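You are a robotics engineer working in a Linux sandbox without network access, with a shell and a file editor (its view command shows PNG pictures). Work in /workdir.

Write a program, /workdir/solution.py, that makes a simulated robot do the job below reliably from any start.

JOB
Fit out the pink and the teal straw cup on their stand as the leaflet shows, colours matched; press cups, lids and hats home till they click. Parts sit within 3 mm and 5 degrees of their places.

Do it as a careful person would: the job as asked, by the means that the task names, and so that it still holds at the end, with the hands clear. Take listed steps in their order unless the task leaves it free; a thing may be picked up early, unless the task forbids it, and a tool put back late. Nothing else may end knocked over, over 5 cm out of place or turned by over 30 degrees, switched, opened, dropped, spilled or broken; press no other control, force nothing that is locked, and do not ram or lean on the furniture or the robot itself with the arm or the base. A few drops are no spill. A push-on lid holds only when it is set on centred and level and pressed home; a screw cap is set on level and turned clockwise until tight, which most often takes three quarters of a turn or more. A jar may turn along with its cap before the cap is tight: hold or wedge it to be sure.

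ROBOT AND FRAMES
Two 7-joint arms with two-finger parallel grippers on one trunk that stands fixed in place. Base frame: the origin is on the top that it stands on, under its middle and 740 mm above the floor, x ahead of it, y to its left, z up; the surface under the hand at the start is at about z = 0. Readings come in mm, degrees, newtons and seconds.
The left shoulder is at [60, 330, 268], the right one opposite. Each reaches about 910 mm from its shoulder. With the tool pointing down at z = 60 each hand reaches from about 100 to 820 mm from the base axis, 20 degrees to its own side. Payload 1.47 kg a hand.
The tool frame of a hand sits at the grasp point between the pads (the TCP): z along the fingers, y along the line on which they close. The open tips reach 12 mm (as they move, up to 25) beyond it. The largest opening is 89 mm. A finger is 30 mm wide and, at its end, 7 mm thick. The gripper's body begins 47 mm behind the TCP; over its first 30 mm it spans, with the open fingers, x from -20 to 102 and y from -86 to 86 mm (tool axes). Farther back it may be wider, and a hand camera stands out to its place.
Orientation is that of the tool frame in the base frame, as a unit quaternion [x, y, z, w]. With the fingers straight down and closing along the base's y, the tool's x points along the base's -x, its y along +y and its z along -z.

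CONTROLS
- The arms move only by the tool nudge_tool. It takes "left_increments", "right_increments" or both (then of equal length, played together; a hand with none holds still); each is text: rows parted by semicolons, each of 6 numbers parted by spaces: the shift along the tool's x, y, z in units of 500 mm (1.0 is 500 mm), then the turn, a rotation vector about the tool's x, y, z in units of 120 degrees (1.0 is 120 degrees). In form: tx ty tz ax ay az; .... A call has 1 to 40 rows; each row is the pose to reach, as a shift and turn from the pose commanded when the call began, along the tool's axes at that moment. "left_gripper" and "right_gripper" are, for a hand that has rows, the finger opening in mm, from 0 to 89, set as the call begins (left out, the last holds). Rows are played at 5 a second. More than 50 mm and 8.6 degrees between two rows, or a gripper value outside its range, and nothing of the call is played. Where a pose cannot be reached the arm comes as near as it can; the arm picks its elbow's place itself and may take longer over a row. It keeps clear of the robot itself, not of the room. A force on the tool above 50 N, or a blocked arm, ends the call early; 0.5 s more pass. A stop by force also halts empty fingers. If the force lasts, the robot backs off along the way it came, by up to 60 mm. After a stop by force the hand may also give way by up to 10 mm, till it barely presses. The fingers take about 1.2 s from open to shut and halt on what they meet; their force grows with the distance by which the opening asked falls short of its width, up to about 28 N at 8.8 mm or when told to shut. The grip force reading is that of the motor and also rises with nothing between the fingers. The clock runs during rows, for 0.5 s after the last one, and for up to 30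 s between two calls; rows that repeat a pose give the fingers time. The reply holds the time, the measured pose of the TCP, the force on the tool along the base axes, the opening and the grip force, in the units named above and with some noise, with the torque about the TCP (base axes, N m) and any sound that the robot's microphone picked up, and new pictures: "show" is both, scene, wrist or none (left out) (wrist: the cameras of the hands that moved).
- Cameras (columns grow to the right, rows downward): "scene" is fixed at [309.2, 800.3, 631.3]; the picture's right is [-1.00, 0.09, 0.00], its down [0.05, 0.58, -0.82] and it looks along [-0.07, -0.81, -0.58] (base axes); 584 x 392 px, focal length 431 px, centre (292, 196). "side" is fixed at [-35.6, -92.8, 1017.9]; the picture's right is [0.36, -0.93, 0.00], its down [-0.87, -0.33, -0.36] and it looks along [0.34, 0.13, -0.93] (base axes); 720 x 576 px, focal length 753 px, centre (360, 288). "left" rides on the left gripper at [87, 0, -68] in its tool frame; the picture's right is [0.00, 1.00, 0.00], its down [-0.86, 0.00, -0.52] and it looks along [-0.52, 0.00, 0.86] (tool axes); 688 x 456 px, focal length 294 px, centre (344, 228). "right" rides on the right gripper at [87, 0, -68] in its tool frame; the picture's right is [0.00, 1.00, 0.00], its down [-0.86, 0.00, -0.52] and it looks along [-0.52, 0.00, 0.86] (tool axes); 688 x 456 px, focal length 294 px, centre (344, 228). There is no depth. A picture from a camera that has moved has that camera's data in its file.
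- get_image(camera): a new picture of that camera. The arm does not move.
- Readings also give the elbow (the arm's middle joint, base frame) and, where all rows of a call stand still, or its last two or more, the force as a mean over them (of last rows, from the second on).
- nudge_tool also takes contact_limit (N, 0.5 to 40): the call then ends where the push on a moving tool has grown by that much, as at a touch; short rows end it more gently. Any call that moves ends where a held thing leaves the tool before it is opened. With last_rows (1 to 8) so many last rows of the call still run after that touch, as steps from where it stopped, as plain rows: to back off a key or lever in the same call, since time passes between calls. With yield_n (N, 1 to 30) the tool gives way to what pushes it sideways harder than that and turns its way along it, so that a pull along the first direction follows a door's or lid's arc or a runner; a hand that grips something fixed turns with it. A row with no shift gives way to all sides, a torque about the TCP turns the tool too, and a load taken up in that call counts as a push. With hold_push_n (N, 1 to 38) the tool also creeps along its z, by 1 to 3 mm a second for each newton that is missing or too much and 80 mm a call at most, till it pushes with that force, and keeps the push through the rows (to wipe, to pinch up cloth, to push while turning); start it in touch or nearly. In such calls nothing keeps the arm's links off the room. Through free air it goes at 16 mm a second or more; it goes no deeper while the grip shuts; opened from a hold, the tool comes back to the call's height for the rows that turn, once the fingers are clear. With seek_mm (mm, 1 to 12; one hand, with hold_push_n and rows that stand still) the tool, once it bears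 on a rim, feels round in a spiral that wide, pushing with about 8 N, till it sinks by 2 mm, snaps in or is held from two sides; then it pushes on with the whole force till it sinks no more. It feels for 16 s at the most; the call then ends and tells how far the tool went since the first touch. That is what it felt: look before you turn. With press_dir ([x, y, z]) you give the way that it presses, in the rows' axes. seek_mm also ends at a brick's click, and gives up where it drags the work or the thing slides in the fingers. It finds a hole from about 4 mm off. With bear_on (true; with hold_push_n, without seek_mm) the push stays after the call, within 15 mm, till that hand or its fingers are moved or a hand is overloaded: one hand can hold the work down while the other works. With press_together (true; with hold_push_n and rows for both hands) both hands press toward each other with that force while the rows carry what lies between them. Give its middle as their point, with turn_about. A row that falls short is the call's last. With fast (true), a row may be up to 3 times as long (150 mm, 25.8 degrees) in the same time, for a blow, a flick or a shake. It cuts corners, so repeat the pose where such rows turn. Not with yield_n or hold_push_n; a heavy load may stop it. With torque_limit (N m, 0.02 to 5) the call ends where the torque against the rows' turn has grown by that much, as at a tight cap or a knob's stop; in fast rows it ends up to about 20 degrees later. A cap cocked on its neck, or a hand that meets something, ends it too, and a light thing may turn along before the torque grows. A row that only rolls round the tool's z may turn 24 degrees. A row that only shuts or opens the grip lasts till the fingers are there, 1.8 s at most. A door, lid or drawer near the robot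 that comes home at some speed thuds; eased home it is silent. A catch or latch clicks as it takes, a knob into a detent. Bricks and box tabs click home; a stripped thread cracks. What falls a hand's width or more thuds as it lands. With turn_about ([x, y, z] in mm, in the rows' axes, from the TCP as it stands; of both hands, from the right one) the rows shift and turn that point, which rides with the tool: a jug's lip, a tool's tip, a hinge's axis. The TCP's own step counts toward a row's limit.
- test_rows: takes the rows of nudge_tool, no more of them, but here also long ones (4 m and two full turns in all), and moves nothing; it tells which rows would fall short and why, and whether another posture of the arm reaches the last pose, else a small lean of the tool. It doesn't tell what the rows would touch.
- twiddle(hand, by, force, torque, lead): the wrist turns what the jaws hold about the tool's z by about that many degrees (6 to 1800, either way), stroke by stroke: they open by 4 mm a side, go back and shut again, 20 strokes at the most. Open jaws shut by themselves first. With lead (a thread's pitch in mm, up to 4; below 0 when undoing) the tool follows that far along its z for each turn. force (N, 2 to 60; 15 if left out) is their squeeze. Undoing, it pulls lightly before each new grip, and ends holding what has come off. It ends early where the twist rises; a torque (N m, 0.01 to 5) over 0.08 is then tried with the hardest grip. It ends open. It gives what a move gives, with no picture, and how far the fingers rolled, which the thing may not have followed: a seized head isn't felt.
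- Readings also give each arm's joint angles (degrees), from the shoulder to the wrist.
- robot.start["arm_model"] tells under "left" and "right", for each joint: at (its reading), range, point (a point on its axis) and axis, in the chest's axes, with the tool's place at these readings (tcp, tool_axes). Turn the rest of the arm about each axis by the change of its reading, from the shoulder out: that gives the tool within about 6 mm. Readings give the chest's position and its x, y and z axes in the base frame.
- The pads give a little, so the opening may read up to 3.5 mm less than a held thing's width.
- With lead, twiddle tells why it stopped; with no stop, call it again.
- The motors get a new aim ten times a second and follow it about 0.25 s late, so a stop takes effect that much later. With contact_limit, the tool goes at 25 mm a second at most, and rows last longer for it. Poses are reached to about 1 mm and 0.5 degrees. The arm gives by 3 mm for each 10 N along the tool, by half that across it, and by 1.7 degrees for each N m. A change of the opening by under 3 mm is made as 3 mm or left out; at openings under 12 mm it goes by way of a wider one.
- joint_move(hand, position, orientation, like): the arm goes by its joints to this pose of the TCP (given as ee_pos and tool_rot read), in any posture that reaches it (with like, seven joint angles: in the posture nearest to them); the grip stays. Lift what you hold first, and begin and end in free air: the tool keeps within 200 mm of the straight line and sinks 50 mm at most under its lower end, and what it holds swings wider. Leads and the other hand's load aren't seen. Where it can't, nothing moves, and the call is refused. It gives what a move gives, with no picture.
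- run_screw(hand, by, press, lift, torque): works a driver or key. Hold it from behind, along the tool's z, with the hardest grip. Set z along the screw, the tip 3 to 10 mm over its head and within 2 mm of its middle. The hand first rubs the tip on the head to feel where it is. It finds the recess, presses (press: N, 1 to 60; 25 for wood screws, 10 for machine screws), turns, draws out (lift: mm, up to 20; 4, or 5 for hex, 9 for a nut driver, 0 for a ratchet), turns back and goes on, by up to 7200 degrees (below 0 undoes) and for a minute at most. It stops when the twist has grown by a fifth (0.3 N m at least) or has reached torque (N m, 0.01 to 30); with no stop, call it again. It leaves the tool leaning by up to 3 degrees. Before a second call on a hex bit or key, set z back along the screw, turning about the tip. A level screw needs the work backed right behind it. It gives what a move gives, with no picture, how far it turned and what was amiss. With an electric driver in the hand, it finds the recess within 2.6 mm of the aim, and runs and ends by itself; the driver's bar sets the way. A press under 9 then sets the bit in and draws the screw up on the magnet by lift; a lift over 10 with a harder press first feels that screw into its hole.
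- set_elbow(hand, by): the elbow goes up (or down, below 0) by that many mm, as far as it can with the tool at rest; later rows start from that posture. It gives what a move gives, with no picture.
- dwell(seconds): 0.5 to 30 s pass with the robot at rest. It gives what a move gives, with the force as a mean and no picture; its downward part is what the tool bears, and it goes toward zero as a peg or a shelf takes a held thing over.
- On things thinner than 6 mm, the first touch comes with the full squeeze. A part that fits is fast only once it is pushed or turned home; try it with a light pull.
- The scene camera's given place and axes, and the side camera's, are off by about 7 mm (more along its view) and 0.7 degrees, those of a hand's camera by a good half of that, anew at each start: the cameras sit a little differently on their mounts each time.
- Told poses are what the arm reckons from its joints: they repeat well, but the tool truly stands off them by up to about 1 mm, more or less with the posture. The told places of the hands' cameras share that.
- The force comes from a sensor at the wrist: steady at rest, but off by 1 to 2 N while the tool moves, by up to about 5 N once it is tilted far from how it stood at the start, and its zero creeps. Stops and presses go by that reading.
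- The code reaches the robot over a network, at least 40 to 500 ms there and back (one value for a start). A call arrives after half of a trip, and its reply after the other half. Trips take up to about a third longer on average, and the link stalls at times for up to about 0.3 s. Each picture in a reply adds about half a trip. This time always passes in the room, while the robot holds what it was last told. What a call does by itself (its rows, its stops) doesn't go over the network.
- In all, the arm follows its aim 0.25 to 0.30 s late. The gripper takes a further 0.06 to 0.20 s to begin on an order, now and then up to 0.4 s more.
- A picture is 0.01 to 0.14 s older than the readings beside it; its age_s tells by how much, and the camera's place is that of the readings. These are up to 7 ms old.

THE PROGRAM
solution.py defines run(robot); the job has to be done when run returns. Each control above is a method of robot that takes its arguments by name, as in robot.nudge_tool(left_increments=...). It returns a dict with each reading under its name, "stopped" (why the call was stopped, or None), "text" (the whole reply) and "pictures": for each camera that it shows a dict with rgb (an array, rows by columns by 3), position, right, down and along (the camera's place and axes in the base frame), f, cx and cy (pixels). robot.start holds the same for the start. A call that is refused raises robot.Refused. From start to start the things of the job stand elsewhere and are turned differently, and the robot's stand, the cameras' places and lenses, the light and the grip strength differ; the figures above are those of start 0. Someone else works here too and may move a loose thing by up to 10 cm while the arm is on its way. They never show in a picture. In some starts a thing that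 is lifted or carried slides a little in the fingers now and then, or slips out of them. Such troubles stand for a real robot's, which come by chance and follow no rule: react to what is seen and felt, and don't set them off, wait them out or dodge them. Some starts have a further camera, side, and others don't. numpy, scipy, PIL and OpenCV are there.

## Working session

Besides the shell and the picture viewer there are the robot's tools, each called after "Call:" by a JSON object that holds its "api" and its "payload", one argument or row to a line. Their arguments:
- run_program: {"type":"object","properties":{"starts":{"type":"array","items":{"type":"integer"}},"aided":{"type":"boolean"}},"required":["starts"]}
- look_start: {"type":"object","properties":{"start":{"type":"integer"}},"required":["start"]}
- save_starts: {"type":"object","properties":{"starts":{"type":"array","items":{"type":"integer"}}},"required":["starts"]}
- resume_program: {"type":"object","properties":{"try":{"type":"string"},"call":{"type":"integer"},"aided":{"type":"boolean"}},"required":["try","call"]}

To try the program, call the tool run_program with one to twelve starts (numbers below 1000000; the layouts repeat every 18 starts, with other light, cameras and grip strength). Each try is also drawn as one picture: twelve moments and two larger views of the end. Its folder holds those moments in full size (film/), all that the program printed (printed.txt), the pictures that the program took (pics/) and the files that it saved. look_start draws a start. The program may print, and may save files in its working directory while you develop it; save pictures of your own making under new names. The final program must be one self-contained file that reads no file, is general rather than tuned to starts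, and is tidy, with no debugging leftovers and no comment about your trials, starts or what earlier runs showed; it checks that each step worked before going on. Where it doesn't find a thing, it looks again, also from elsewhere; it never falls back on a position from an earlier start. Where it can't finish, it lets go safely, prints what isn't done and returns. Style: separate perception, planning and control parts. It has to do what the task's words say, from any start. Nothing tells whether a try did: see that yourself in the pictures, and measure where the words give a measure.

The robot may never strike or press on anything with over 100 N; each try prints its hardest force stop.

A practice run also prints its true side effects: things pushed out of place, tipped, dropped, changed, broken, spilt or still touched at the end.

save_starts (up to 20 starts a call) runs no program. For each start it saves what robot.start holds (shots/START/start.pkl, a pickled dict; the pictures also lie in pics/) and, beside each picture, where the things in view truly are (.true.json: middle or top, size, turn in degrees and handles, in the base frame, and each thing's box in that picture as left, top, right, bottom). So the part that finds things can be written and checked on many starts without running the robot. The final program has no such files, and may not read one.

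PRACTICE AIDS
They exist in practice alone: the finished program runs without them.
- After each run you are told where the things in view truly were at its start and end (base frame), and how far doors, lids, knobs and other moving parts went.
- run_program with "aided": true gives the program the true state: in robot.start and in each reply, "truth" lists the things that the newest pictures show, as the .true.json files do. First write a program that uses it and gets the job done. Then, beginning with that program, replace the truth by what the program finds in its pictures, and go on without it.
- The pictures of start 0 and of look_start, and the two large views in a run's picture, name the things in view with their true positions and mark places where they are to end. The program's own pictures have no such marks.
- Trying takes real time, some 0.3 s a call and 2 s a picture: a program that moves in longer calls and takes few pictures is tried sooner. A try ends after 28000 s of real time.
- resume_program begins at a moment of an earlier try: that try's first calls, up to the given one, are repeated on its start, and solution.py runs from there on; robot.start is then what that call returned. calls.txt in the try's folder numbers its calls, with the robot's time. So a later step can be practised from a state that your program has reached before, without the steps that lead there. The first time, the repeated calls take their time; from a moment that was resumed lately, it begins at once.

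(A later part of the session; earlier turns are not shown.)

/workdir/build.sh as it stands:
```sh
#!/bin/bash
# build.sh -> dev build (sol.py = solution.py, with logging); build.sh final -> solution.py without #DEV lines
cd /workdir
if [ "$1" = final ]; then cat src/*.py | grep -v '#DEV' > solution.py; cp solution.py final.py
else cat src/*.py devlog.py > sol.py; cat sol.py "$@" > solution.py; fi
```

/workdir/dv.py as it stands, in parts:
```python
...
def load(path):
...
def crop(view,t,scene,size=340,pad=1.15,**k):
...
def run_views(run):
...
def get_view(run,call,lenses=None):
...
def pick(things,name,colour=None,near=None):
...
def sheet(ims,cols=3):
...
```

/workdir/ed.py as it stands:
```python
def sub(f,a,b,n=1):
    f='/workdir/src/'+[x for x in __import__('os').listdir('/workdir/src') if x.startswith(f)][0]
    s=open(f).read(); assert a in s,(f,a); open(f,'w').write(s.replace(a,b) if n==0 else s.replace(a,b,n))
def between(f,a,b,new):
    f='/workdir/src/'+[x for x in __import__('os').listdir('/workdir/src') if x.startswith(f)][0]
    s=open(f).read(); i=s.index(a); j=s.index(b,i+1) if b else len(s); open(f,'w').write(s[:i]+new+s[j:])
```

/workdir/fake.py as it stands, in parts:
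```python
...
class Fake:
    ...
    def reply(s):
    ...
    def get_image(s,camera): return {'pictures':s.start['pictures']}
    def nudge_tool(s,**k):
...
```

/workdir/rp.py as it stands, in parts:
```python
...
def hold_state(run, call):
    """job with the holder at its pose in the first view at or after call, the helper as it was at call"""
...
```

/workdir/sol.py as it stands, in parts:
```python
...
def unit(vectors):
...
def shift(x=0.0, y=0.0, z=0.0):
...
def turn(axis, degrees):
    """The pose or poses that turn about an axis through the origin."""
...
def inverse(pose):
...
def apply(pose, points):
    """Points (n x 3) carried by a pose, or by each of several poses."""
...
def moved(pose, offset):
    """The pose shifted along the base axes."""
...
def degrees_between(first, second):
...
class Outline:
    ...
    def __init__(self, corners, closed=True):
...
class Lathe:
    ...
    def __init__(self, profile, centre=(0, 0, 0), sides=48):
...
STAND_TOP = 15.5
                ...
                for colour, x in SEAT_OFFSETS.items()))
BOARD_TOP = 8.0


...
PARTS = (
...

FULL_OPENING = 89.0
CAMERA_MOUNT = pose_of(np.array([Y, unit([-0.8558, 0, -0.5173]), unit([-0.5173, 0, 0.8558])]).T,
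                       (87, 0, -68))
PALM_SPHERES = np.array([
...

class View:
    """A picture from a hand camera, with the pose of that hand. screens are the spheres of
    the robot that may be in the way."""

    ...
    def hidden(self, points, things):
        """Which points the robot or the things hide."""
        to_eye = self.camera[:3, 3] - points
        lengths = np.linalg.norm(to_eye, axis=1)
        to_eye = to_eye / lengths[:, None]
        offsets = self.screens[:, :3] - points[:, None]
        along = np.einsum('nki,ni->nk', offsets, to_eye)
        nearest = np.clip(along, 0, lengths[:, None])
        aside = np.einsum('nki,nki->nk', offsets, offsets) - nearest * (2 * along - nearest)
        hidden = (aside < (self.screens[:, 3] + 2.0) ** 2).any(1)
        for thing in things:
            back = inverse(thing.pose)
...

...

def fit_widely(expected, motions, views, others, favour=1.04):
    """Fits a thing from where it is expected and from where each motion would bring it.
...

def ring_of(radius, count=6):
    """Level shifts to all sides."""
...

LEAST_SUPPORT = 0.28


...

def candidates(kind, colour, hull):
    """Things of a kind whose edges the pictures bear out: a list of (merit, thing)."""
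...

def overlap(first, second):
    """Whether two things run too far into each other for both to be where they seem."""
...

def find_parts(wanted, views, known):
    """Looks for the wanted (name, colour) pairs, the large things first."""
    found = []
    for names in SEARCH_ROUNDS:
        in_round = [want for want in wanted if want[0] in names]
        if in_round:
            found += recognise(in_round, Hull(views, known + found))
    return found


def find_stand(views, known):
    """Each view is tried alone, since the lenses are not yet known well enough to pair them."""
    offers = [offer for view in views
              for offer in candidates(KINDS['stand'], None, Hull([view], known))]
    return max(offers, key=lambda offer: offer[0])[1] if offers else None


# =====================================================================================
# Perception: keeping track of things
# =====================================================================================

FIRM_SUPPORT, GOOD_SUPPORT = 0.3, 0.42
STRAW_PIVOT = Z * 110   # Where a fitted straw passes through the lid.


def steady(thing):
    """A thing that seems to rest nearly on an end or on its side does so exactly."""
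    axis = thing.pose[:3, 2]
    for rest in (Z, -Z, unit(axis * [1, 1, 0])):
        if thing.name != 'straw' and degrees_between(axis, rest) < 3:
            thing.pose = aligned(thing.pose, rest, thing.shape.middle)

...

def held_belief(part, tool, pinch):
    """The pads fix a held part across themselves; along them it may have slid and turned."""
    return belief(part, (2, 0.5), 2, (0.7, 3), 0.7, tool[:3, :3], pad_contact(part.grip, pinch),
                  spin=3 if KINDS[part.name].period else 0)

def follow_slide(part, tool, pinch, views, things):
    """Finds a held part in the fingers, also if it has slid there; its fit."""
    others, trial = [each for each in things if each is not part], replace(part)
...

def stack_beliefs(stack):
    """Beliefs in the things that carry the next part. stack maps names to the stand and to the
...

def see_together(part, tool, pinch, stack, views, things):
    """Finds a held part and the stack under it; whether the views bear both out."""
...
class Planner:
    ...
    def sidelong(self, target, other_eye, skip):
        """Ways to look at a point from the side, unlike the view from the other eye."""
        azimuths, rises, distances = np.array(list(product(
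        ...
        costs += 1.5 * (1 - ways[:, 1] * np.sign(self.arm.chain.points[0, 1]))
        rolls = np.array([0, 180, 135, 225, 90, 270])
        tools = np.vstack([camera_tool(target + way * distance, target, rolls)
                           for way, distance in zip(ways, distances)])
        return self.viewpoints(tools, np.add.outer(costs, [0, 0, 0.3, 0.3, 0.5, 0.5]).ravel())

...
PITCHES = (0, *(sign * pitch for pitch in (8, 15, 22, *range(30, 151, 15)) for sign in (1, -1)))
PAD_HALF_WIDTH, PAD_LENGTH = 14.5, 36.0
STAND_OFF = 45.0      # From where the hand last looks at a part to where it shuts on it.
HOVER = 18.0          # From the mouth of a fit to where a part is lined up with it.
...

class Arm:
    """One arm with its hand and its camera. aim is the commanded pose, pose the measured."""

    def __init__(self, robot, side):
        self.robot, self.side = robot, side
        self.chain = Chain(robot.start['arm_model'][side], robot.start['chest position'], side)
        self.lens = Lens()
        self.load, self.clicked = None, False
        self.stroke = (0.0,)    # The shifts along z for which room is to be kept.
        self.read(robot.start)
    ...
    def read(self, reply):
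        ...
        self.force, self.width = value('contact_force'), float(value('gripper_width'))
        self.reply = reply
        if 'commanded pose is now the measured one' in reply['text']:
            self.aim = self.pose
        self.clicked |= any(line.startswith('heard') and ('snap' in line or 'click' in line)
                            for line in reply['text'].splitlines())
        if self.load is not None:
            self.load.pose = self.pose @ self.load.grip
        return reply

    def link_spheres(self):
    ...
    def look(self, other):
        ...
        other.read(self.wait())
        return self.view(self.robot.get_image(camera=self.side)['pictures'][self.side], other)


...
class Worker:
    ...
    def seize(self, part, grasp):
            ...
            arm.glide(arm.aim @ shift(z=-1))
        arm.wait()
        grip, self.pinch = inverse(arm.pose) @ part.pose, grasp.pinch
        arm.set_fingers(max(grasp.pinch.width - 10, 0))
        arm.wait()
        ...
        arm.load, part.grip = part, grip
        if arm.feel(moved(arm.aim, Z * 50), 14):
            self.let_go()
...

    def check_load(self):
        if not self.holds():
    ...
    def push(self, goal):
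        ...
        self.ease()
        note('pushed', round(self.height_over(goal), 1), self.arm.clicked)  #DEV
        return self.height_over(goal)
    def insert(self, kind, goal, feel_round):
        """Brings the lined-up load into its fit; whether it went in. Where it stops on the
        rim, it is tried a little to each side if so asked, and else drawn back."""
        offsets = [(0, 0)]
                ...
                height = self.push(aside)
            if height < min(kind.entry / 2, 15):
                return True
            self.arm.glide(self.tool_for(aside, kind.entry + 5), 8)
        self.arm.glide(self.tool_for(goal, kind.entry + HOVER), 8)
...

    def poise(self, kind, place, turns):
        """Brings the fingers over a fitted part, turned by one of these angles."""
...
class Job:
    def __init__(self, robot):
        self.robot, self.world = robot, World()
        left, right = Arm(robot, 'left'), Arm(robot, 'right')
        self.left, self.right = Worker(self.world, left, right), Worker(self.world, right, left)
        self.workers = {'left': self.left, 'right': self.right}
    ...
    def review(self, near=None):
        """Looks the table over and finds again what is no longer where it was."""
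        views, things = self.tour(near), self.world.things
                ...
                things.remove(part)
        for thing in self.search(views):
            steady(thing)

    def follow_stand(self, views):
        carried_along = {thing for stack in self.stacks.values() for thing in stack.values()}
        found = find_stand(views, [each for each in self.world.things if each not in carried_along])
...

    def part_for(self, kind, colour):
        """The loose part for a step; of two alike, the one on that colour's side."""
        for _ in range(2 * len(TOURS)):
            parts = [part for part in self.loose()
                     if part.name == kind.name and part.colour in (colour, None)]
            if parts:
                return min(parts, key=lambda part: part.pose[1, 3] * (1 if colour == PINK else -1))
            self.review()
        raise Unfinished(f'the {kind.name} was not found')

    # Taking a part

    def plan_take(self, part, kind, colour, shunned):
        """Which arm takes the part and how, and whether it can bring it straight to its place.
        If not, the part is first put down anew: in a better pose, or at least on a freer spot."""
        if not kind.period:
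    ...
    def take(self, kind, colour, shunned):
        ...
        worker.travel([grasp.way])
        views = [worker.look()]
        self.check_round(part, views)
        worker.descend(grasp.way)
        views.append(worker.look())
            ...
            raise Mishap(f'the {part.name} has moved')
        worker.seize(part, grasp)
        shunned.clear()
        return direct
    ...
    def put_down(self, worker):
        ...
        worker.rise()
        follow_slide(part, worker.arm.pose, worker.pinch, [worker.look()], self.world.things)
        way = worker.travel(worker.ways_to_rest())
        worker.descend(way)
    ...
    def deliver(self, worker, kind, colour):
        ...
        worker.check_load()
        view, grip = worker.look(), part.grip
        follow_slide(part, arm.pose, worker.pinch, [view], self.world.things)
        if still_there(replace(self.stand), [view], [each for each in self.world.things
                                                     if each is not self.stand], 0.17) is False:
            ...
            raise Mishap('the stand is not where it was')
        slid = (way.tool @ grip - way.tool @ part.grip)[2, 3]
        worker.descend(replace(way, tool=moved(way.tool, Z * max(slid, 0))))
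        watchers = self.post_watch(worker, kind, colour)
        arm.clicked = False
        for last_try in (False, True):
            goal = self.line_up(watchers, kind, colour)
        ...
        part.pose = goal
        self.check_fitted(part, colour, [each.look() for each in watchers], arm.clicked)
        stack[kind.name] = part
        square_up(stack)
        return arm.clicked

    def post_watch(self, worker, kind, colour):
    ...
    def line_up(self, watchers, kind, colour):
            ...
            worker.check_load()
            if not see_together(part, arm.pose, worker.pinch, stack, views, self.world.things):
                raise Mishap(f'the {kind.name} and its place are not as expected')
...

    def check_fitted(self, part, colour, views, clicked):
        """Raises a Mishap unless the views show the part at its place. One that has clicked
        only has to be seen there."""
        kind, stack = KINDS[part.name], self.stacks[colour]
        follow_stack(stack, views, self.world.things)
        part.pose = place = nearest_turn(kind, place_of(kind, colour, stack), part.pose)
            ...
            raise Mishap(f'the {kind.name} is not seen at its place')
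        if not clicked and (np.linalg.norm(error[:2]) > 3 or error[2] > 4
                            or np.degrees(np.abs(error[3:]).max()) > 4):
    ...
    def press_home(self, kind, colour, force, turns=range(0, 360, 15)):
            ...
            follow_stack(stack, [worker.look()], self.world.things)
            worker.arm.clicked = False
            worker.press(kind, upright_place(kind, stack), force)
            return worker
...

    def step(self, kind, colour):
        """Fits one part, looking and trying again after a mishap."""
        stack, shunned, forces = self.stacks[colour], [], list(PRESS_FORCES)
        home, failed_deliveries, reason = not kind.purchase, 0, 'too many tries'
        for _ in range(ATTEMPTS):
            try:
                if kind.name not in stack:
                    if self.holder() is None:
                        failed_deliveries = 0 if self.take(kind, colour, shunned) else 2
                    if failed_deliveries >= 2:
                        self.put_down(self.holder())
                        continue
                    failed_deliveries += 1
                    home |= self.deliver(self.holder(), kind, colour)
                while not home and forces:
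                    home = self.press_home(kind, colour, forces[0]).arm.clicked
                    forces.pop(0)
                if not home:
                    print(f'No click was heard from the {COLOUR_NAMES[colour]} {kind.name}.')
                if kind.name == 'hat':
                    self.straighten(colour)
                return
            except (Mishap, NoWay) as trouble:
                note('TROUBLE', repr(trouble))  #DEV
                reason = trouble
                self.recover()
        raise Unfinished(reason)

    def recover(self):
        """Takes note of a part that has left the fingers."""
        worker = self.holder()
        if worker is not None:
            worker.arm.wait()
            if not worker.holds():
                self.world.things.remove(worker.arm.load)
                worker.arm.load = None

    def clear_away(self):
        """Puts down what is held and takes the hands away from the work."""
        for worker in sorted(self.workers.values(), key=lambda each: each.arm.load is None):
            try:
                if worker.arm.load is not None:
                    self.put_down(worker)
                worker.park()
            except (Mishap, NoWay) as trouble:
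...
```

```bash
cd /workdir && python - <<'E'
from ed import *
between('40','def fit_widely(','def ring_of','''def fit_widely(expected, motions, views, others, favour=1.04, possible=None):
    """Fits a thing from where it is expected and from where each motion would bring it.
    It is left at the best possible result, with some favour for the first."""
    things = (expected.thing, *expected.riders)
    starts, results = [thing.pose for thing in things], []
    for motion in (np.eye(4), *motions):
        for thing, start in zip(things, starts):
            thing.pose = motion @ start
        found = fit([replace(expected, pose=motion @ expected.pose)], views, others,
                    (6, 4, 2.5, 1.5))[0]
        if not results or possible is None or possible(expected.thing):
            results.append((found.merit * (1 if results else favour), found,
                            [thing.pose for thing in things]))
    best = max(results, key=lambda result: result[0])
    _, found, poses = best if best[1].count > ENOUGH_EDGES / 2 else results[0]
    for thing, pose in zip(things, poses):
        thing.pose = pose
    return found


''')
between('47','def held_belief(','def stack_beliefs','''def width_between_pads(part, tool, opening):
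    """How far apart a part at its pose would keep the pads."""
    x, y, z = apply(inverse(tool) @ part.pose, part.shape.edges.point).T
    tip = tip_depth(opening)
    between = y[(np.abs(x) < PAD_HALF_WIDTH + 1) & (z < tip + 1) & (z > tip - PAD_LENGTH)]
    return np.ptp(between) if len(between) else 0.0


def held_belief(part, tool, pinch):
    """The pads fix a held part across themselves; along them it may have slid and turned."""
    return belief(part, (SIG, 0.5), SIG, (0.7, 3), 0.7, tool[:3, :3], pad_contact(part.grip, pinch),
                  spin=3 if KINDS[part.name].period else 0)
SIG=2

def follow_slide(part, tool, opening, pinch, views, things):
    """Finds a held part in the fingers, also if it has slid there; its fit."""
    others, trial = [each for each in things if each is not part], replace(part)
    pivot = tool @ shift(*apply(part.grip, [pad_contact(part.grip, pinch)])[0])
    lean = min(11, 400 / part.shape.reach)
    for leans in ((0,), (-lean, lean), lean * np.array([-4, -3, -2, 0, 2, 3, 4])):
        motions = [pivot @ shift(aside, 0, deeper) @ turn(Y, degrees) @ inverse(pivot)
                   for aside, deeper, degrees in product((-6, 0, 6), (-6, 0, 6, 12), leans)]
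        found = fit_widely(held_belief(trial, tool, pinch), motions, views, others,
                           1.04 if len(views) > 1 else 1.25,
                           lambda slid: width_between_pads(slid, tool, opening) > opening - 1.2)
        if found.support > 0.55:
            break
    note('held', _tw(part.pose, trial.pose), found, _true(trial))  #DEV
    if found.support > FIRM_SUPPORT:
        part.pose, part.grip = trial.pose, inverse(tool) @ trial.pose
    return found


''')
sub('47','def see_together(part, tool, pinch,','def see_together(part, tool, opening, pinch,')
sub('47','follow_slide(part, tool, pinch, views, things)\n    before','follow_slide(part, tool, opening, pinch, views, things)\n    before')
sub('55','PAD_HALF_WIDTH, PAD_LENGTH = 14.5, 36.0\n','')
sub('25','FULL_OPENING = 89.0\n','FULL_OPENING = 89.0\nPAD_HALF_WIDTH, PAD_LENGTH = 14.5, 36.0\n')
E
./build.sh; cat > tline.py <<'E'
"""offline line-ups from the grip as seized"""
from dv import *
import sys,re
from rp import job_at
def stacks_of(things):
    stand=pick(things,'stand'); out={}
    for col in COLOURS:
        seat=apply(stand.pose,[[SEAT_OFFSETS[col],0,0]])[0]; out[col]={'stand':stand}
        for k in PARTS:
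            for t in things:
                if t.name==k.name and np.linalg.norm((t.pose[:3,3]-seat)[:2])<8 and t.grip is None: out[col][k.name]=t
    return out
def cases(run,kinds):
    d,R=run_views(run); L=open(d+'/dev.txt').read().split('=== GRASP')[1:]
    W={int(m[1]):m[2] for l in open(d+'/replies.txt') for m in [re.match(r"#(\d+) dwell",l)] if 0}
    for blk in L:
        m=re.match(r' <([a-z]+?)[pt]? .* w([\d.]+) .*lean \d+/(\d+)',blk); c0=re.search(r'#(\d+) held',blk); c1=re.search(r'#(\d+) lineup',blk)
        if m[1] not in kinds or not c0 or not c1: continue
        c0,c1=int(c0[1]),int(c1[1]); yield m[1],float(m[2]),m[3],c0,[c for c in R if c0<c<=c1]
def run_case(run,name,w,c0,cs):
    v0,t0=get_view(run,c0); grip=next(t for t in t0 if t.grip is not None).grip
    vs=[get_view(run,c) for c in cs]; things=vs[0][1]; views=[v for v,_ in vs]
    part=next(t for t in things if t.grip is not None); tool=views[0].tool; part.grip=grip; part.pose=before=tool@grip
    S=stacks_of(things); stand=pick(things,'stand')
    col=min(COLOURS,key=lambda col:np.linalg.norm(apply(stand.pose,[[SEAT_OFFSETS[col],0,0]])[0][:2]-part.pose[:2,3]))
    pinch=next((p for p in KINDS[name].pinches if abs(p.width-w)<.05),KINDS[name].pinches[0])
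    mid=part.middle
    ok=see_together(part,tool,w,pinch,S[col],views,things)
    key={'handles':'ring'}.get(name,name); T=min([t for t in views[0].truth if t['name'].split()[-1]==key],key=lambda t:np.linalg.norm(t['centre']-part.middle))
    return part,before,mid,np.array(T['centre']),T['tilt'],ok,views,things
if __name__=='__main__':
    kinds=sys.argv[1].split(','); M.SIG=float(sys.argv[2]); M.note=lambda *a:0; M.note_lineup=lambda *a:0
    E=[]
    for d in sorted(sum([glob.glob(f'runs/{p}_start*') for p in sys.argv[3:]],[])):
        run=d[5:]
        for name,w,pitch,c0,cs in cases(run,kinds):
            part,before,mid,T,tilt,ok,views,_=run_case(run,name,w,c0,cs)
            E.append((np.linalg.norm(mid-T),np.linalg.norm(part.middle-T)))
            if max(E[-1])>1.8 or not ok: print(run,name,c0,'p',pitch,len(cs),'prior err',(mid-T).round(1),'post',(part.middle-T).round(1),'tilt',round(float(degrees_between(before[:3,2],Z))),round(float(degrees_between(part.pose[:3,2],Z))),tilt,ok,flush=True)
    print(len(E),'median',np.median(E,0).round(2),'rms',np.sqrt(np.mean(np.square(E),0)).round(2))
E
(python tline.py hat 2 023 028 > a.txt & python tline.py hat 1 023 028 > b.txt; wait); cat a.txt; echo; cat b.txt
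```

```text
023_start126 hat 595 p 60 2 prior err [-0.9 -2.2  1.7] post [ 0.3 -0.9  1.6] tilt 0 1 1 True
023_start128 hat 614 p 105 2 prior err [ 1.7 -3.  -0.7] post [-0.6 -0.3 -0. ] tilt 1 5 6 True
023_start131 hat 672 p 75 2 prior err [-1.5 -3.5 -4.3] post [0.5 0.8 1.8] tilt 1 0 2 True
023_start133 hat 648 p 75 2 prior err [-1.8  2.  -0.1] post [0.4 0.8 0.9] tilt 1 3 2 True
023_start133 hat 731 p 45 1 prior err [-1.2  1.2  1.1] post [-2.   1.3  0.9] tilt 1 2 3 True
023_start134 hat 538 p 90 2 prior err [-0.1  0.8  1.2] post [ 0.7 -0.7  1.7] tilt 0 1 2 True
023_start134 hat 577 p 75 2 prior err [-1.7 -0.8 -0.8] post [0.1 0.2 1.2] tilt 1 4 4 True
023_start138 hat 616 p 75 2 prior err [-1.7  3.   0.9] post [-0.3  0.7  0.6] tilt 1 1 0 True
023_start139 hat 550 p 22 2 prior err [ 0.1 -0.1  0.3] post [ 4.6 -0.1 -2.5] tilt 2 9 2 True
023_start143 hat 530 p 45 2 prior err [-0.2  1.4 -2.4] post [ 0.1 -0.4  0.2] tilt 1 3 3 True
023_start143 hat 578 p 45 2 prior err [-2.2 -2.3  0.5] post [-0.   0.6  0.8] tilt 1 0 2 True
028_start184 hat 602 p 8 2 prior err [ 0.4 -1.1  0.5] post [1.1 1.1 3.3] tilt 1 11 1 True
028_start184 hat 676 p 90 2 prior err [-0.5 -1.2  2. ] post [-0.1  0.1  1.7] tilt 1 1 2 True
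028_start189 hat 655 p 90 2 prior err [ 0.1 -2.   1.4] post [ 0.9 -0.4  1.3] tilt 0 0 1 True
028_start191 hat 536 p 75 2 prior err [-1.4  0.4  1.8] post [ 0.1 -0.2  1.3] tilt 1 1 1 True
028_start191 hat 584 p 90 2 prior err [ 1.2  3.7 -1.9] post [-0.2  0.9 -1.4] tilt 0 3 1 True
028_start196 hat 604 p 22 2 prior err [-1.6  0.2  2.2] post [0.3 1.5 6.9] tilt 0 7 0 True
028_start196 hat 660 p 45 2 prior err [-2.1 -1.  -0.3] post [ 0.3 -0.1  0.4] tilt 1 2 5 True
31 median [1.74 1.25] rms [2.34 2.11]

023_start126 hat 595 p 60 2 prior err [-0.9 -2.2  1.7] post [ 0.3 -0.9  1.6] tilt 0 1 1 True
023_start128 hat 614 p 105 2 prior err [ 1.7 -3.  -0.7] post [-0.5 -0.4 -0. ] tilt 1 5 6 True
023_start131 hat 672 p 75 2 prior err [-1.5 -3.5 -4.3] post [0.5 0.8 1.8] tilt 1 0 2 True
023_start133 hat 648 p 75 2 prior err [-1.8  2.  -0.1] post [0.4 0.9 0.9] tilt 1 3 2 True
023_start133 hat 731 p 45 1 prior err [-1.2  1.2  1.1] post [-1.8  1.2  0.9] tilt 1 2 3 True
023_start134 hat 538 p 90 2 prior err [-0.1  0.8  1.2] post [ 0.7 -0.6  1.7] tilt 0 1 2 True
023_start134 hat 577 p 75 2 prior err [-1.7 -0.8 -0.8] post [0.  0.1 1.2] tilt 1 4 4 True
023_start138 hat 616 p 75 2 prior err [-1.7  3.   0.9] post [-0.4  0.8  0.7] tilt 1 1 0 True
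023_start139 hat 550 p 22 2 prior err [ 0.1 -0.1  0.3] post [ 5.  -0.1 -2.7] tilt 2 8 2 True
023_start143 hat 530 p 45 2 prior err [-0.2  1.4 -2.4] post [ 0.1 -0.4  0.2] tilt 1 3 3 True
023_start143 hat 578 p 45 2 prior err [-2.2 -2.3  0.5] post [-0.1  0.2  0.9] tilt 1 1 2 True
028_start184 hat 602 p 8 2 prior err [ 0.4 -1.1  0.5] post [1.4 1.7 3.9] tilt 1 12 1 True
028_start184 hat 676 p 90 2 prior err [-0.5 -1.2  2. ] post [ 0.2 -0.4  1.8] tilt 1 3 2 True
028_start189 hat 655 p 90 2 prior err [ 0.1 -2.   1.4] post [ 0.9 -0.4  1.3] tilt 0 0 1 True
028_start191 hat 536 p 75 2 prior err [-1.4  0.4  1.8] post [ 0.1 -0.1  1.4] tilt 1 1 1 True
028_start191 hat 584 p 90 2 prior err [ 1.2  3.7 -1.9] post [-0.2  0.9 -1.2] tilt 0 4 1 True
028_start196 hat 604 p 22 2 prior err [-1.6  0.2  2.2] post [0.2 1.4 6.5] tilt 0 7 0 True
028_start196 hat 660 p 45 2 prior err [-2.1 -1.  -0.3] post [ 0.  -0.1  0.6] tilt 1 4 5 True
31 median [1.74 1.25] rms [2.34 2.16]
```

```bash
cd /workdir && cat > t1.py <<'E'
from tline import *
M.note=lambda *a:0; M.note_lineup=lambda *a:0
ims=[]
for run,c in (('023_start139',550),('028_start196',604),('028_start184',602)):
    for name,w,pitch,c0,cs in cases(run,['hat']):
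        if c0!=c: continue
        part,before,mid,T,tilt,ok,views,things=run_case(run,name,w,c0,cs)
        b=replace(part,pose=before); o=[t for t in things if t is not part]
        for v in views: ims+=[crop(v,b,[b]+o,380,2.2),crop(v,part,things,380,2.2)]
cv2.imwrite('v/a.png',sheet(ims,4))
E
python t1.py
```

```text
(no output)
```

View /workdir/v/a.png

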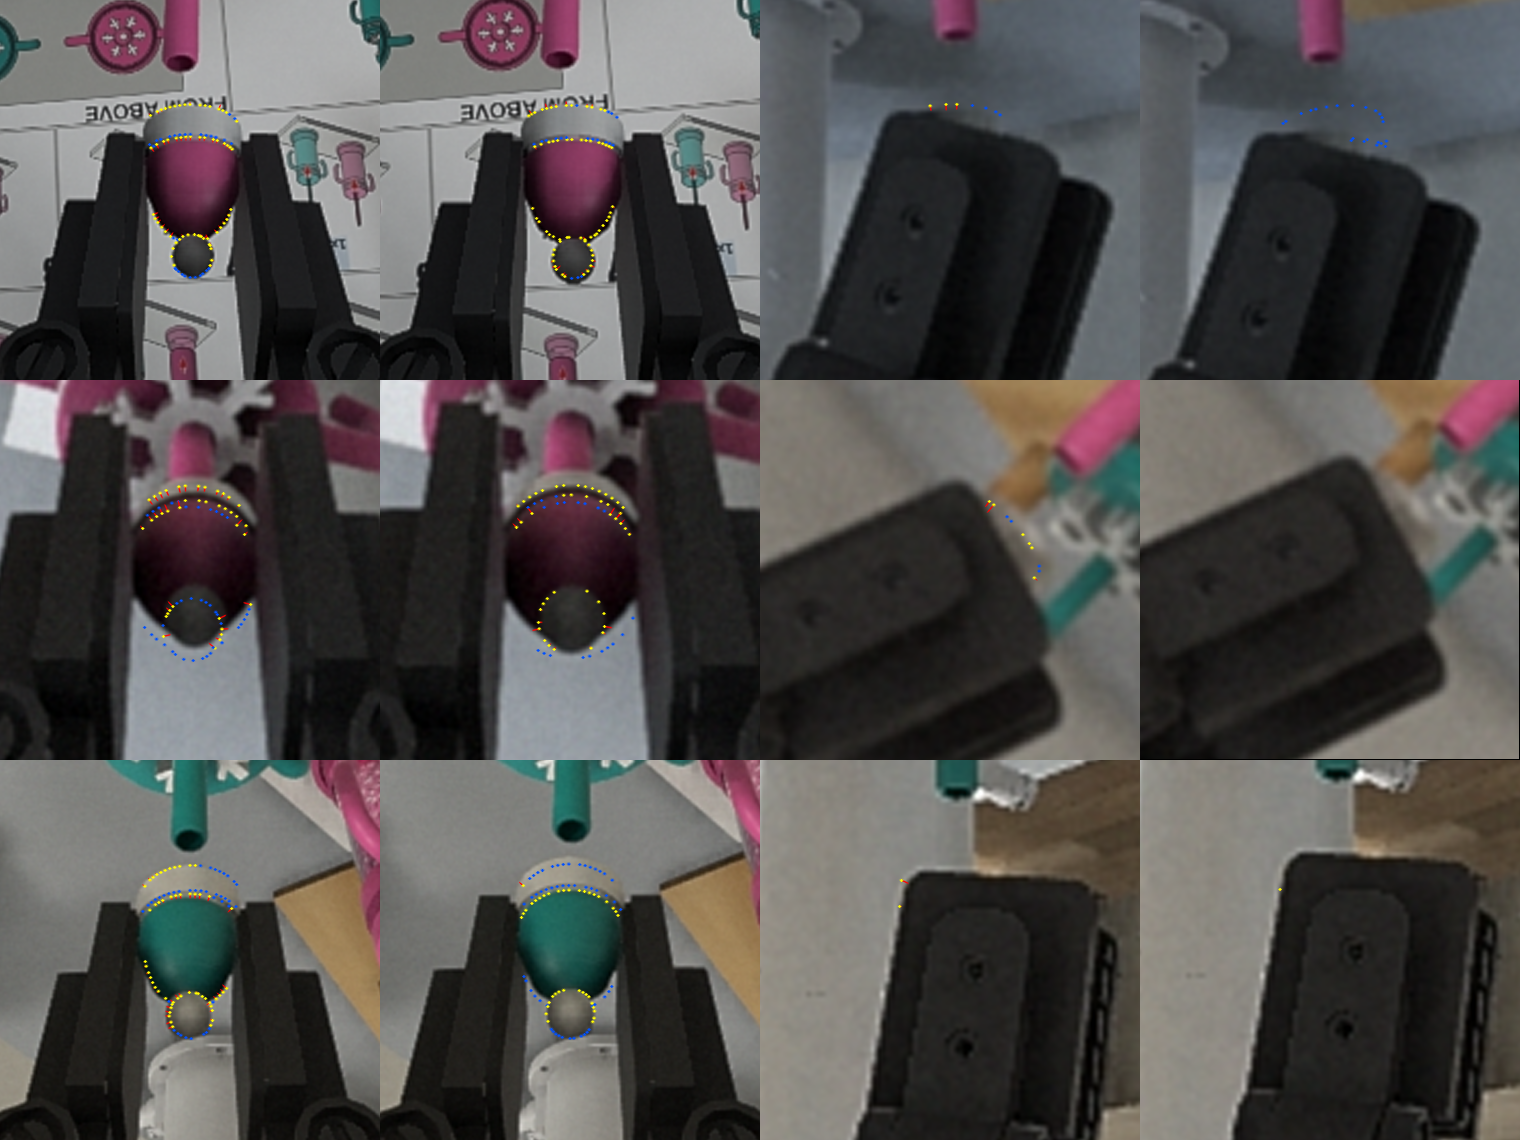

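```bash
cd /workdir && python - <<'E'
from ed import *
sub('47','(SIG, 0.5), SIG,','(2, 0.5), 2,')
sub('47','else 0)\nSIG=2\n','else 0)\n\n')
# screening helper
sub('40','''        to_eye = self.camera[:3, 3] - points
        lengths = np.linalg.norm(to_eye, axis=1)
        to_eye = to_eye / lengths[:, None]
        offsets = self.screens[:, :3] - points[:, None]
        along = np.einsum('nki,ni->nk', offsets, to_eye)
        nearest = np.clip(along, 0, lengths[:, None])
        aside = np.einsum('nki,nki->nk', offsets, offsets) - nearest * (2 * along - nearest)
        hidden = (aside < (self.screens[:, 3] + 2.0) ** 2).any(1)
''','''        eye = self.camera[:3, 3]
        to_eye, lengths = unit(eye - points), np.linalg.norm(eye - points, axis=1)
        hidden = screened(points, eye, self.screens)
''')
sub('40','''class View:
''','''def screened(points, eye, spheres):
    """Which points lie behind, or nearly behind, one of the spheres."""
    offsets = spheres[:, :3] - points[:, None]
    along = np.einsum('nki,ni->nk', offsets, unit(eye - points))
    nearest = np.clip(along, 0, np.linalg.norm(eye - points, axis=1)[:, None])
    aside = np.einsum('nki,nki->nk', offsets, offsets) - nearest * (2 * along - nearest)
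    return (aside < (spheres[:, 3] + 2.0) ** 2).any(1)


class View:
''')
sub('50','''        rolls = np.array([0, 180, 135, 225, 90, 270])
        tools = np.vstack([camera_tool(target + way * distance, target, rolls)
                           for way, distance in zip(ways, distances)])
''','''        eyes, load = target + ways * distances[:, None], self.other.load
        if load is not None:
            points = apply(load.pose, self.random.choice(load.shape.edges.point, 60))
            hidden = np.array([screened(points, eye, robot).mean() for eye in eyes])
            costs += 12 * hidden ** 4
        rolls = np.array([0, 180, 135, 225, 90, 270])
        tools = np.vstack([camera_tool(eye, target, rolls) for eye in eyes])
''')
sub('50','"""Ways to look at a point from the side, unlike the view from the other eye."""','''"""Ways to look from the side at a point and at what the other hand holds there,
        unlike the view from the other eye."""''')
# callers of follow_slide
sub('80','''        follow_slide(part, worker.arm.pose, worker.pinch, [worker.look()], self.world.things)
''','''        views = [worker.look()]
        follow_slide(part, worker.arm.pose, worker.arm.width, worker.pinch, views, self.world.things)
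''')
sub('80','''        view, grip = worker.look(), part.grip
        follow_slide(part, arm.pose, worker.pinch, [view], self.world.things)
''','''        view, glimpsed = worker.look(), replace(part)
        follow_slide(glimpsed, arm.pose, arm.width, worker.pinch, [view],
                     [each for each in self.world.things if each is not part])
''')
sub('80','''        slid = (way.tool @ grip - way.tool @ part.grip)[2, 3]
''','''        slid = (way.tool @ part.grip - way.tool @ glimpsed.grip)[2, 3]
''')
sub('80','see_together(part, arm.pose, worker.pinch, stack, views, self.world.things):','see_together(part, arm.pose, arm.width, worker.pinch, stack, views,\n                                self.world.things):')
E
./build.sh; cat > t2.py <<'E'
from rp import *
for run,c in (('023_start139',553),('028_start196',607),('028_start184',603),('028_start191',539),('028_start196',663),('028_start196',522)):
    job,w,kind,col=hold_state(run,c); h=job.helper_of(w); part=w.arm.load
    pts=apply(part.pose,part.shape.edges.point[::7])
    t0=time.time(); ws=job.post_watch(w,kind,col)
    eye=(h.arm.pose@CAMERA_MOUNT)[:3,3]; d=(inverse(w.arm.pose)@np.r_[eye,1])[:3]
    own=(w.arm.pose@CAMERA_MOUNT)[:3,3]
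    print(run,kind.name,len(ws),'eye in tool',d.round(),'hidden',screened(pts,eye,w.arm.spheres()).mean().round(2),'own',screened(pts,own,carried(w.arm.pose,finger_spheres(w.arm.width))).mean().round(2),'angle',degrees_between(eye-part.middle,own-part.middle).round(),round(time.time()-t0))
E
python t2.py
```

```text
023_start139 hat 2 eye in tool [-190.  129.   20.] hidden 0.65 own 0.1 angle 126.0 0
028_start196 hat 2 eye in tool [215. -79.  36.] hidden 0.39 own 0.1 angle 50.0 0
028_start184 hat 2 eye in tool [-193.  116.  -20.] hidden 0.33 own 0.06 angle 116.0 0
028_start191 hat 2 eye in tool [ -91. -223.   48.] hidden 0.34 own 0.1 angle 109.0 0
028_start196 hat 2 eye in tool [-91. 225.  -3.] hidden 0.36 own 0.12 angle 103.0 0
028_start196 charm 2 eye in tool [ 194. -130.  -27.] hidden 0.38 own 0.1 angle 45.0 0
```

```bash
cd /workdir && python - <<'E'
from ed import *
sub('50','''            hidden = np.array([screened(points, eye, robot).mean() for eye in eyes])
            costs += 12 * hidden ** 4
''','''            costs += [9 * screened(points, eye, robot).mean() ** 2 for eye in eyes]
''')
# insertion that meets nothing
sub('70','''            if height < min(kind.entry / 2, 15):
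                return True
''','''            passed_by = kind.purchase and height < -5 and not self.arm.clicked
            if height < min(kind.entry / 2, 15) and not passed_by:
                return True
''')
sub('70','''        """Brings the lined-up load into its fit; whether it went in. Where it stops on the
        rim, it is tried a little to each side if so asked, and else drawn back."""''','''        """Brings the lined-up load into its fit; whether it went in. Where it stops on the rim
        or misses, it is tried a little to each side if so asked, and else drawn back."""''')
sub('70','moved(arm.aim, Z * 50), 14)','moved(arm.aim, Z * 60), 14)')
sub('70','''    def poise(self,''','''    def forget_load(self):
        """After a slip, the fingers let go of whatever they may have shut on instead."""
        if self.planner.hand_gaps(self.arm.aim, laden_spheres(self.pinch.width)) < 25:
            self.let_go()
        self.arm.load = None

    def poise(self,''')
# strays
between('45','def candidates(','def overlap(','''def candidates(kind, colour, hull, known, rests):
    """Things of a kind whose edges the pictures bear out: a list of (merit, thing)."""
    offers = []
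    for tilt, height in rests:
        usual = (tilt, height) in kind.rests
        count = 9 if kind.name == 'charm' and tilt == 0 else 3 if usual else 2
        for pose in likely_poses(kind, colour, hull, tilt, height, count):
            thing = Thing(kind.name, kind.shape, pose, colour)
            views = views_of(thing.middle, hull.views, 5)
            if not views:
                continue
            lean = 1 if (kind.name, tilt) == ('straw', 0) else 5
            found = fit_widely(belief(thing, 4, 2, lean, 10, pivot=kind.shape.middle),
                               reversals(thing), views, known)
            if found.support > (LEAST_SUPPORT if usual else FIRM_SUPPORT) and found.count > 25:
                upside_down = 0.85 if tilt == 180 else 1.0
                offers.append((upside_down * found.support * (found.count / len(views)) ** 0.3, thing))
    return offers


def recognise(wanted, hull, known, rests_of=lambda kind: kind.rests):
    """Finds things, given as (name, colour), that might be taken for one another."""
    offers = [(merit, (name, colour), thing) for name, colour in set(wanted) for merit, thing
              in candidates(KINDS[name], colour, hull, known, rests_of(KINDS[name]))]
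    found, wanted = [], list(wanted)
    for _, want, thing in sorted(offers, key=lambda offer: -offer[0]):
        if want in wanted and not any(overlap(thing, other) for other in found + known):
            found.append(thing)
            wanted.remove(want)
    return found


''')
between('45','def find_parts(',None,'''def find_parts(wanted, views, known):
    """Looks for the wanted (name, colour) pairs, the large things first."""
    found = []
    for names in SEARCH_ROUNDS:
        in_round = [want for want in wanted if want[0] in names]
        if in_round:
            found += recognise(in_round, Hull(views, known + found), known + found)
    return found


def find_strays(wanted, views, known):
    """Looks for parts that have fallen: into a place, onto a lid, or in any lean
    onto the table or the stand."""
    def perches(kind):
        return [(0, STAND_TOP + kind.seat)] + [(tilt, LID_TOP) for tilt, _ in kind.rests]

    def any_lean(_):
        return product(range(0, 181, 15), (LOOSE, STAND_TOP))

    wanted = [want for want in wanted if KINDS[want[0]].mate]
    return (recognise(wanted, Hull(views, []), known, perches)
            or recognise(wanted, Hull(views, known), known, any_lean))


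def find_stand(views, known):
    """Each view is tried alone, since the lenses are not yet known well enough to pair them."""
    kind = KINDS['stand']
    offers = [offer for view in views
              for offer in candidates(kind, None, Hull([view], known), known, kind.rests)]
    return max(offers, key=lambda offer: offer[0])[1] if offers else None
''')
sub('45','LEAST_SUPPORT = 0.28\n','LEAST_SUPPORT, FIRM_SUPPORT, GOOD_SUPPORT = 0.28, 0.3, 0.42   # Shares of edges that are found.\n')
sub('47','FIRM_SUPPORT, GOOD_SUPPORT = 0.3, 0.42\n','')
sub('20','BOARD_TOP = 8.0\n','BOARD_TOP, LID_TOP = 8.0, 145.7\n')
E
./build.sh; python t2.py; cat xa.py
```

```text
023_start139 hat 2 eye in tool [-173.   62.   31.] hidden 0.27 own 0.1 angle 135.0 1
028_start196 hat 2 eye in tool [227. -21.  41.] hidden 0.14 own 0.1 angle 48.0 0
028_start184 hat 2 eye in tool [-193.  116.  -20.] hidden 0.33 own 0.06 angle 116.0 0
028_start191 hat 2 eye in tool [ -91. -223.   48.] hidden 0.34 own 0.1 angle 109.0 0
028_start196 hat 2 eye in tool [-131.  207.   37.] hidden 0.29 own 0.12 angle 117.0 0
028_start196 charm 2 eye in tool [ 194. -130.  -27.] hidden 0.38 own 0.1 angle 45.0 1

def run(robot):
    a = Arm(robot, 'right')
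    def lid(tag):
        r = robot.get_image(camera='right')
        print(tag, a.pose[:3,3], a.width, a.force, a.clicked, [(t['centre'][2], t['tilt']) for t in r['truth'] if t['name'] in ('pink cup lid','pink glitter cup', 'pink cup boot')][:3])
    lid('start')
    a.set_fingers(66)
    hold = moved(a.aim, -Z * 12)
    a.glide(moved(a.aim, Z * 25), 12)
    a.set_fingers(30)
    top = a.aim
    for step, f in [(1,2),(4,5),(5,3),(5,4),(5,5),(5,6),(5,8),(5,10),(5,12),(5,15)]:
        a.feel(top @ shift(z=24), f, step); lid(f'touch {step} {f}')
        if a.clicked: break
        a.glide(top)
    a.clicked = False
    a.play([a.aim] * 20, hold_push_n=25); lid('hold')
    a.aim = a.pose
    a.glide(top); lid('up')
    a.set_fingers(70); a.glide(hold, 10); a.set_fingers(46); lid('grip')
    a.glide(moved(a.aim, Z * 8), 2); lid('pulled')
    a.glide(hold, 2); lid('back')
    a.feel(a.aim @ shift(z=GIVE*14), 14, 2); lid('pushed')
    a.set_fingers(70); a.glide(top); lid('end')
```

```bash
cd /workdir && python - <<'E'
from ed import *
sub('60','''class Arm:
''','''class Microphone:
    """clicked tells whether a click has been heard since it was last set back."""
    clicked = False

    def listen(self, reply):
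        self.clicked |= any(line.startswith('heard') and ('snap' in line or 'click' in line)
                            for line in reply['text'].splitlines())
        return reply


class Arm:
''')
sub('60','''    def __init__(self, robot, side):
        self.robot, self.side = robot, side
''','''    def __init__(self, robot, side, microphone):
        self.robot, self.side, self.microphone = robot, side, microphone
''')
sub('60','''        self.lens = Lens()
        self.load, self.clicked = None, False
''','''        self.lens, self.load = Lens(), None
''')
sub('60','''        self.reply = reply
''','')
sub('60','''        self.clicked |= any(line.startswith('heard') and ('snap' in line or 'click' in line)
                            for line in reply['text'].splitlines())
        if self.load is not None:
            self.load.pose = self.pose @ self.load.grip
        return reply
''','''        if self.load is not None:
            self.load.pose = self.pose @ self.load.grip
        return self.microphone.listen(reply)
''')
sub('60','''        return self.view(self.robot.get_image(camera=self.side)['pictures'][self.side], other)
''','''        reply = self.microphone.listen(self.robot.get_image(camera=self.side))
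        return self.view(reply['pictures'][self.side], other)
''')
sub('70','''            passed_by = kind.purchase and height < -5 and not self.arm.clicked
            if height < min(kind.entry / 2, 15) and not passed_by:
                return True
''','''            missed = kind.purchase and height < -5
            if self.arm.microphone.clicked or height < min(kind.entry / 2, 15) and not missed:
                return True
''')
sub('70','self.arm.clicked)  #DEV','self.arm.microphone.clicked)  #DEV')
sub('70','arm.clicked)  #DEV','arm.microphone.clicked)  #DEV')
sub('80','''        self.robot, self.world = robot, World()
        left, right = Arm(robot, 'left'), Arm(robot, 'right')
''','''        self.robot, self.world, self.microphone = robot, World(), Microphone()
        left, right = (Arm(robot, side, self.microphone) for side in ('left', 'right'))
''')
sub('80','''        """Looks the table over and finds again what is no longer where it was."""''','''        """Looks the table over and finds again what is no longer where it was; the views."""''')
sub('80','''        for thing in self.search(views):
            steady(thing)

''','''        for thing in self.search(views):
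            steady(thing)
        return views

''')
between('80','    def part_for(','    # Taking a part','''    def part_for(self, kind, colour):
        """The loose part for a step; of two alike, the one on that colour's side."""
        for _ in range(2 * len(TOURS)):
            if {(kind.name, colour), (kind.name, None)} & set(self.missing()):
                views = self.review()
                strays = find_strays(self.missing(), views, self.world.things)
                note('strays', *strays)  #DEV
                self.world.things += strays
        parts = [part for part in self.loose()
                 if part.name == kind.name and part.colour in (colour, None)]
        if not parts:
            raise Unfinished(f'the {kind.name} was not found')
        return min(parts, key=lambda part: part.pose[1, 3] * (1 if colour == PINK else -1))

''')
sub('80','''        worker.seize(part, grasp)
''','''        self.microphone.clicked = False
        worker.seize(part, grasp)
''')
sub('80','''        arm.clicked = False
''','')
sub('80','''[each.look() for each in watchers], arm.clicked)
        stack[kind.name] = part
        square_up(stack)
        return arm.clicked
''','''[each.look() for each in watchers])
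        stack[kind.name] = part
        square_up(stack)
''')
sub('80','def check_fitted(self, part, colour, views, clicked):','def check_fitted(self, part, colour, views):')
sub('80','''        kind, stack = KINDS[part.name], self.stacks[colour]
        follow_stack''','''        kind, stack, clicked = KINDS[part.name], self.stacks[colour], self.microphone.clicked
        follow_stack''')
sub('80','np.linalg.norm(error[:2]) > 3 or error[2] > 4','np.linalg.norm(error[:2]) > 4.5 or error[2] > 4')
sub('80','''            worker.arm.clicked = False
''','')
between('80','    def step(','    def clear_away','''    def step(self, kind, colour):
        """Fits one part, looking and trying again after a mishap."""
        stack, shunned, forces = self.stacks[colour], [], list(PRESS_FORCES)
        failed_deliveries, reason = 0, 'too many tries'
        for _ in range(ATTEMPTS):
            try:
                self.notice_slip(kind, colour)
                if kind.name not in stack:
                    if self.holder() is None:
                        failed_deliveries = 0 if self.take(kind, colour, shunned) else 2
                    if failed_deliveries >= 2:
                        self.put_down(self.holder())
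                        continue
                    failed_deliveries += 1
                    self.deliver(self.holder(), kind, colour)
                while kind.purchase and forces and not self.microphone.clicked:
                    self.press_home(kind, colour, forces[0])
                    forces.pop(0)
                if kind.purchase and not self.microphone.clicked:
                    print(f'No click was heard from the {COLOUR_NAMES[colour]} {kind.name}.')
                if kind.name == 'hat':
                    self.straighten(colour)
                return
            except (Mishap, NoWay) as trouble:
                note('TROUBLE', repr(trouble))  #DEV
                reason = trouble
        raise Unfinished(reason)

    def notice_slip(self, kind, colour):
        """Takes note of a part that has left the fingers. If it clicked, it fell into place."""
        worker, stack = self.holder(), self.stacks[colour]
        if worker is None or worker.still_holds():
            return
        part = worker.arm.load
        if kind.purchase and self.microphone.clicked:
            worker.let_go()
            part.pose, stack[kind.name] = place_of(kind, colour, stack), part
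        else:
            self.world.things.remove(part)
            worker.forget_load()

''')
sub('70','''    def check_load(self):''','''    def still_holds(self):
        self.arm.wait()
        return self.holds()

    def check_load(self):''')
sub('70','''        arm.wait()
        if not self.holds():
            width''','''        if not self.still_holds():
            width''')
sub('80','''                if worker.arm.load is not None:
                    self.put_down(worker)
''','''                if worker.arm.load is not None and worker.still_holds():
                    self.put_down(worker)
''')
E
./build.sh; grep -n 'clicked' src/*.py | cut -c1-150
cat > xdrop.py <<'E'


# ---- practice only: opens the fingers at a chosen moment of a carry, to exercise the recovery
_plan = {'todo': None}
_travel, _lower = Worker.travel, Worker.lower
def _drop(w):
    note('PRACTICE DROP', w.arm.load)
    w.arm.robot.nudge_tool(**w.arm.rows([w.arm.aim] * 2), **{f'{w.arm.side}_gripper': min(w.pinch.width + 12, 89)})
    w.arm.robot.nudge_tool(**w.arm.rows([w.arm.aim] * 3), **{f'{w.arm.side}_gripper': max(w.pinch.width - 10, 0)})
    w.arm.wait()
    raise Mishap('slipped out (practice)')
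def _due(w, when):
    load = w.arm.load
    if load is None: return False
    if _plan['todo'] is None:
        seed = int(abs(w.arm.robot.start['pictures']['left']['rgb'].sum())) % 100000
        r = np.random.default_rng(seed); names = [k.name for k in PARTS]
        _plan['todo'] = [(n, r.choice(['mid', 'mid', 'high', 'hover']), r.random()) for n in r.choice(names, 3, replace=False)]
        _plan['skip'] = {n: r.integers(2) for n in names}; _plan['seen'] = {}
        print(_plan['todo'])
    seen = _plan['seen'].setdefault(load.name, [])
    if load not in seen: seen.append(load)
    for t in _plan['todo']:
        if t[0] == load.name and t[1] == when and seen.index(load) >= _plan['skip'][load.name]:
            _plan['todo'].remove(t); _plan['share'] = t[2]; return True
    return False
def _t(self, ways):
    if _due(self, 'mid'):
        self.rise(); way = next(iter(ways)); route = self.planner.route(way.posture)
        stops = [self.arm.posture] + list(route); u = (0.25 + 0.7 * _plan['share']) * len(route); k = int(u)
        for q in route[:k]: self.arm.swing(q)
        self.arm.swing(stops[k] + (u - k) * (stops[k + 1] - stops[k])); self.parked = False
        _drop(self)
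    way = _travel(self, ways)
    if _due(self, 'high'): _drop(self)
    return way
def _l(self, goal, entry):
    if _due(self, 'hover'): _drop(self)
    return _lower(self, goal, entry)
Worker.travel, Worker.lower = _t, _l
E
```

```text
src/60_control.py:12:    """clicked tells whether a click has been heard since it was last set back."""
src/60_control.py:13:    clicked = False
src/60_control.py:16:        self.clicked |= any(line.startswith('heard') and ('snap' in line or 'click' in line)
src/70_work.py:134:        note('pushed', round(self.height_over(goal), 1), self.arm.microphone.clicked)  #DEV
src/70_work.py:150:            if self.arm.microphone.clicked or height < min(kind.entry / 2, 15) and not missed:
src/70_work.py:183:            note('pressed', (arm.pose - pressing_tool(kind, place))[2, 3].round(1), arm.force, arm.width, arm.microphone.clicked)  
src/80_job.py:208:        self.microphone.clicked = False
src/80_job.py:301:        """Raises a Mishap unless the views show the part at its place. One that has clicked
src/80_job.py:303:        kind, stack, clicked = KINDS[part.name], self.stacks[colour], self.microphone.clicked
src/80_job.py:310:        if found.refutes(0.15 if clicked else 0.28):
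src/80_job.py:312:        if not clicked and (np.linalg.norm(error[:2]) > 4.5 or error[2] > 4
src/80_job.py:364:                while kind.purchase and forces and not self.microphone.clicked:
src/80_job.py:367:                if kind.purchase and not self.microphone.clicked:
src/80_job.py:378:        """Takes note of a part that has left the fingers. If it clicked, it fell into place."""
src/80_job.py:383:        if kind.purchase and self.microphone.clicked:
```

```bash
cd /workdir && ./build.sh xdrop.py && python -c "import solution"
```

```text
(no output)
```

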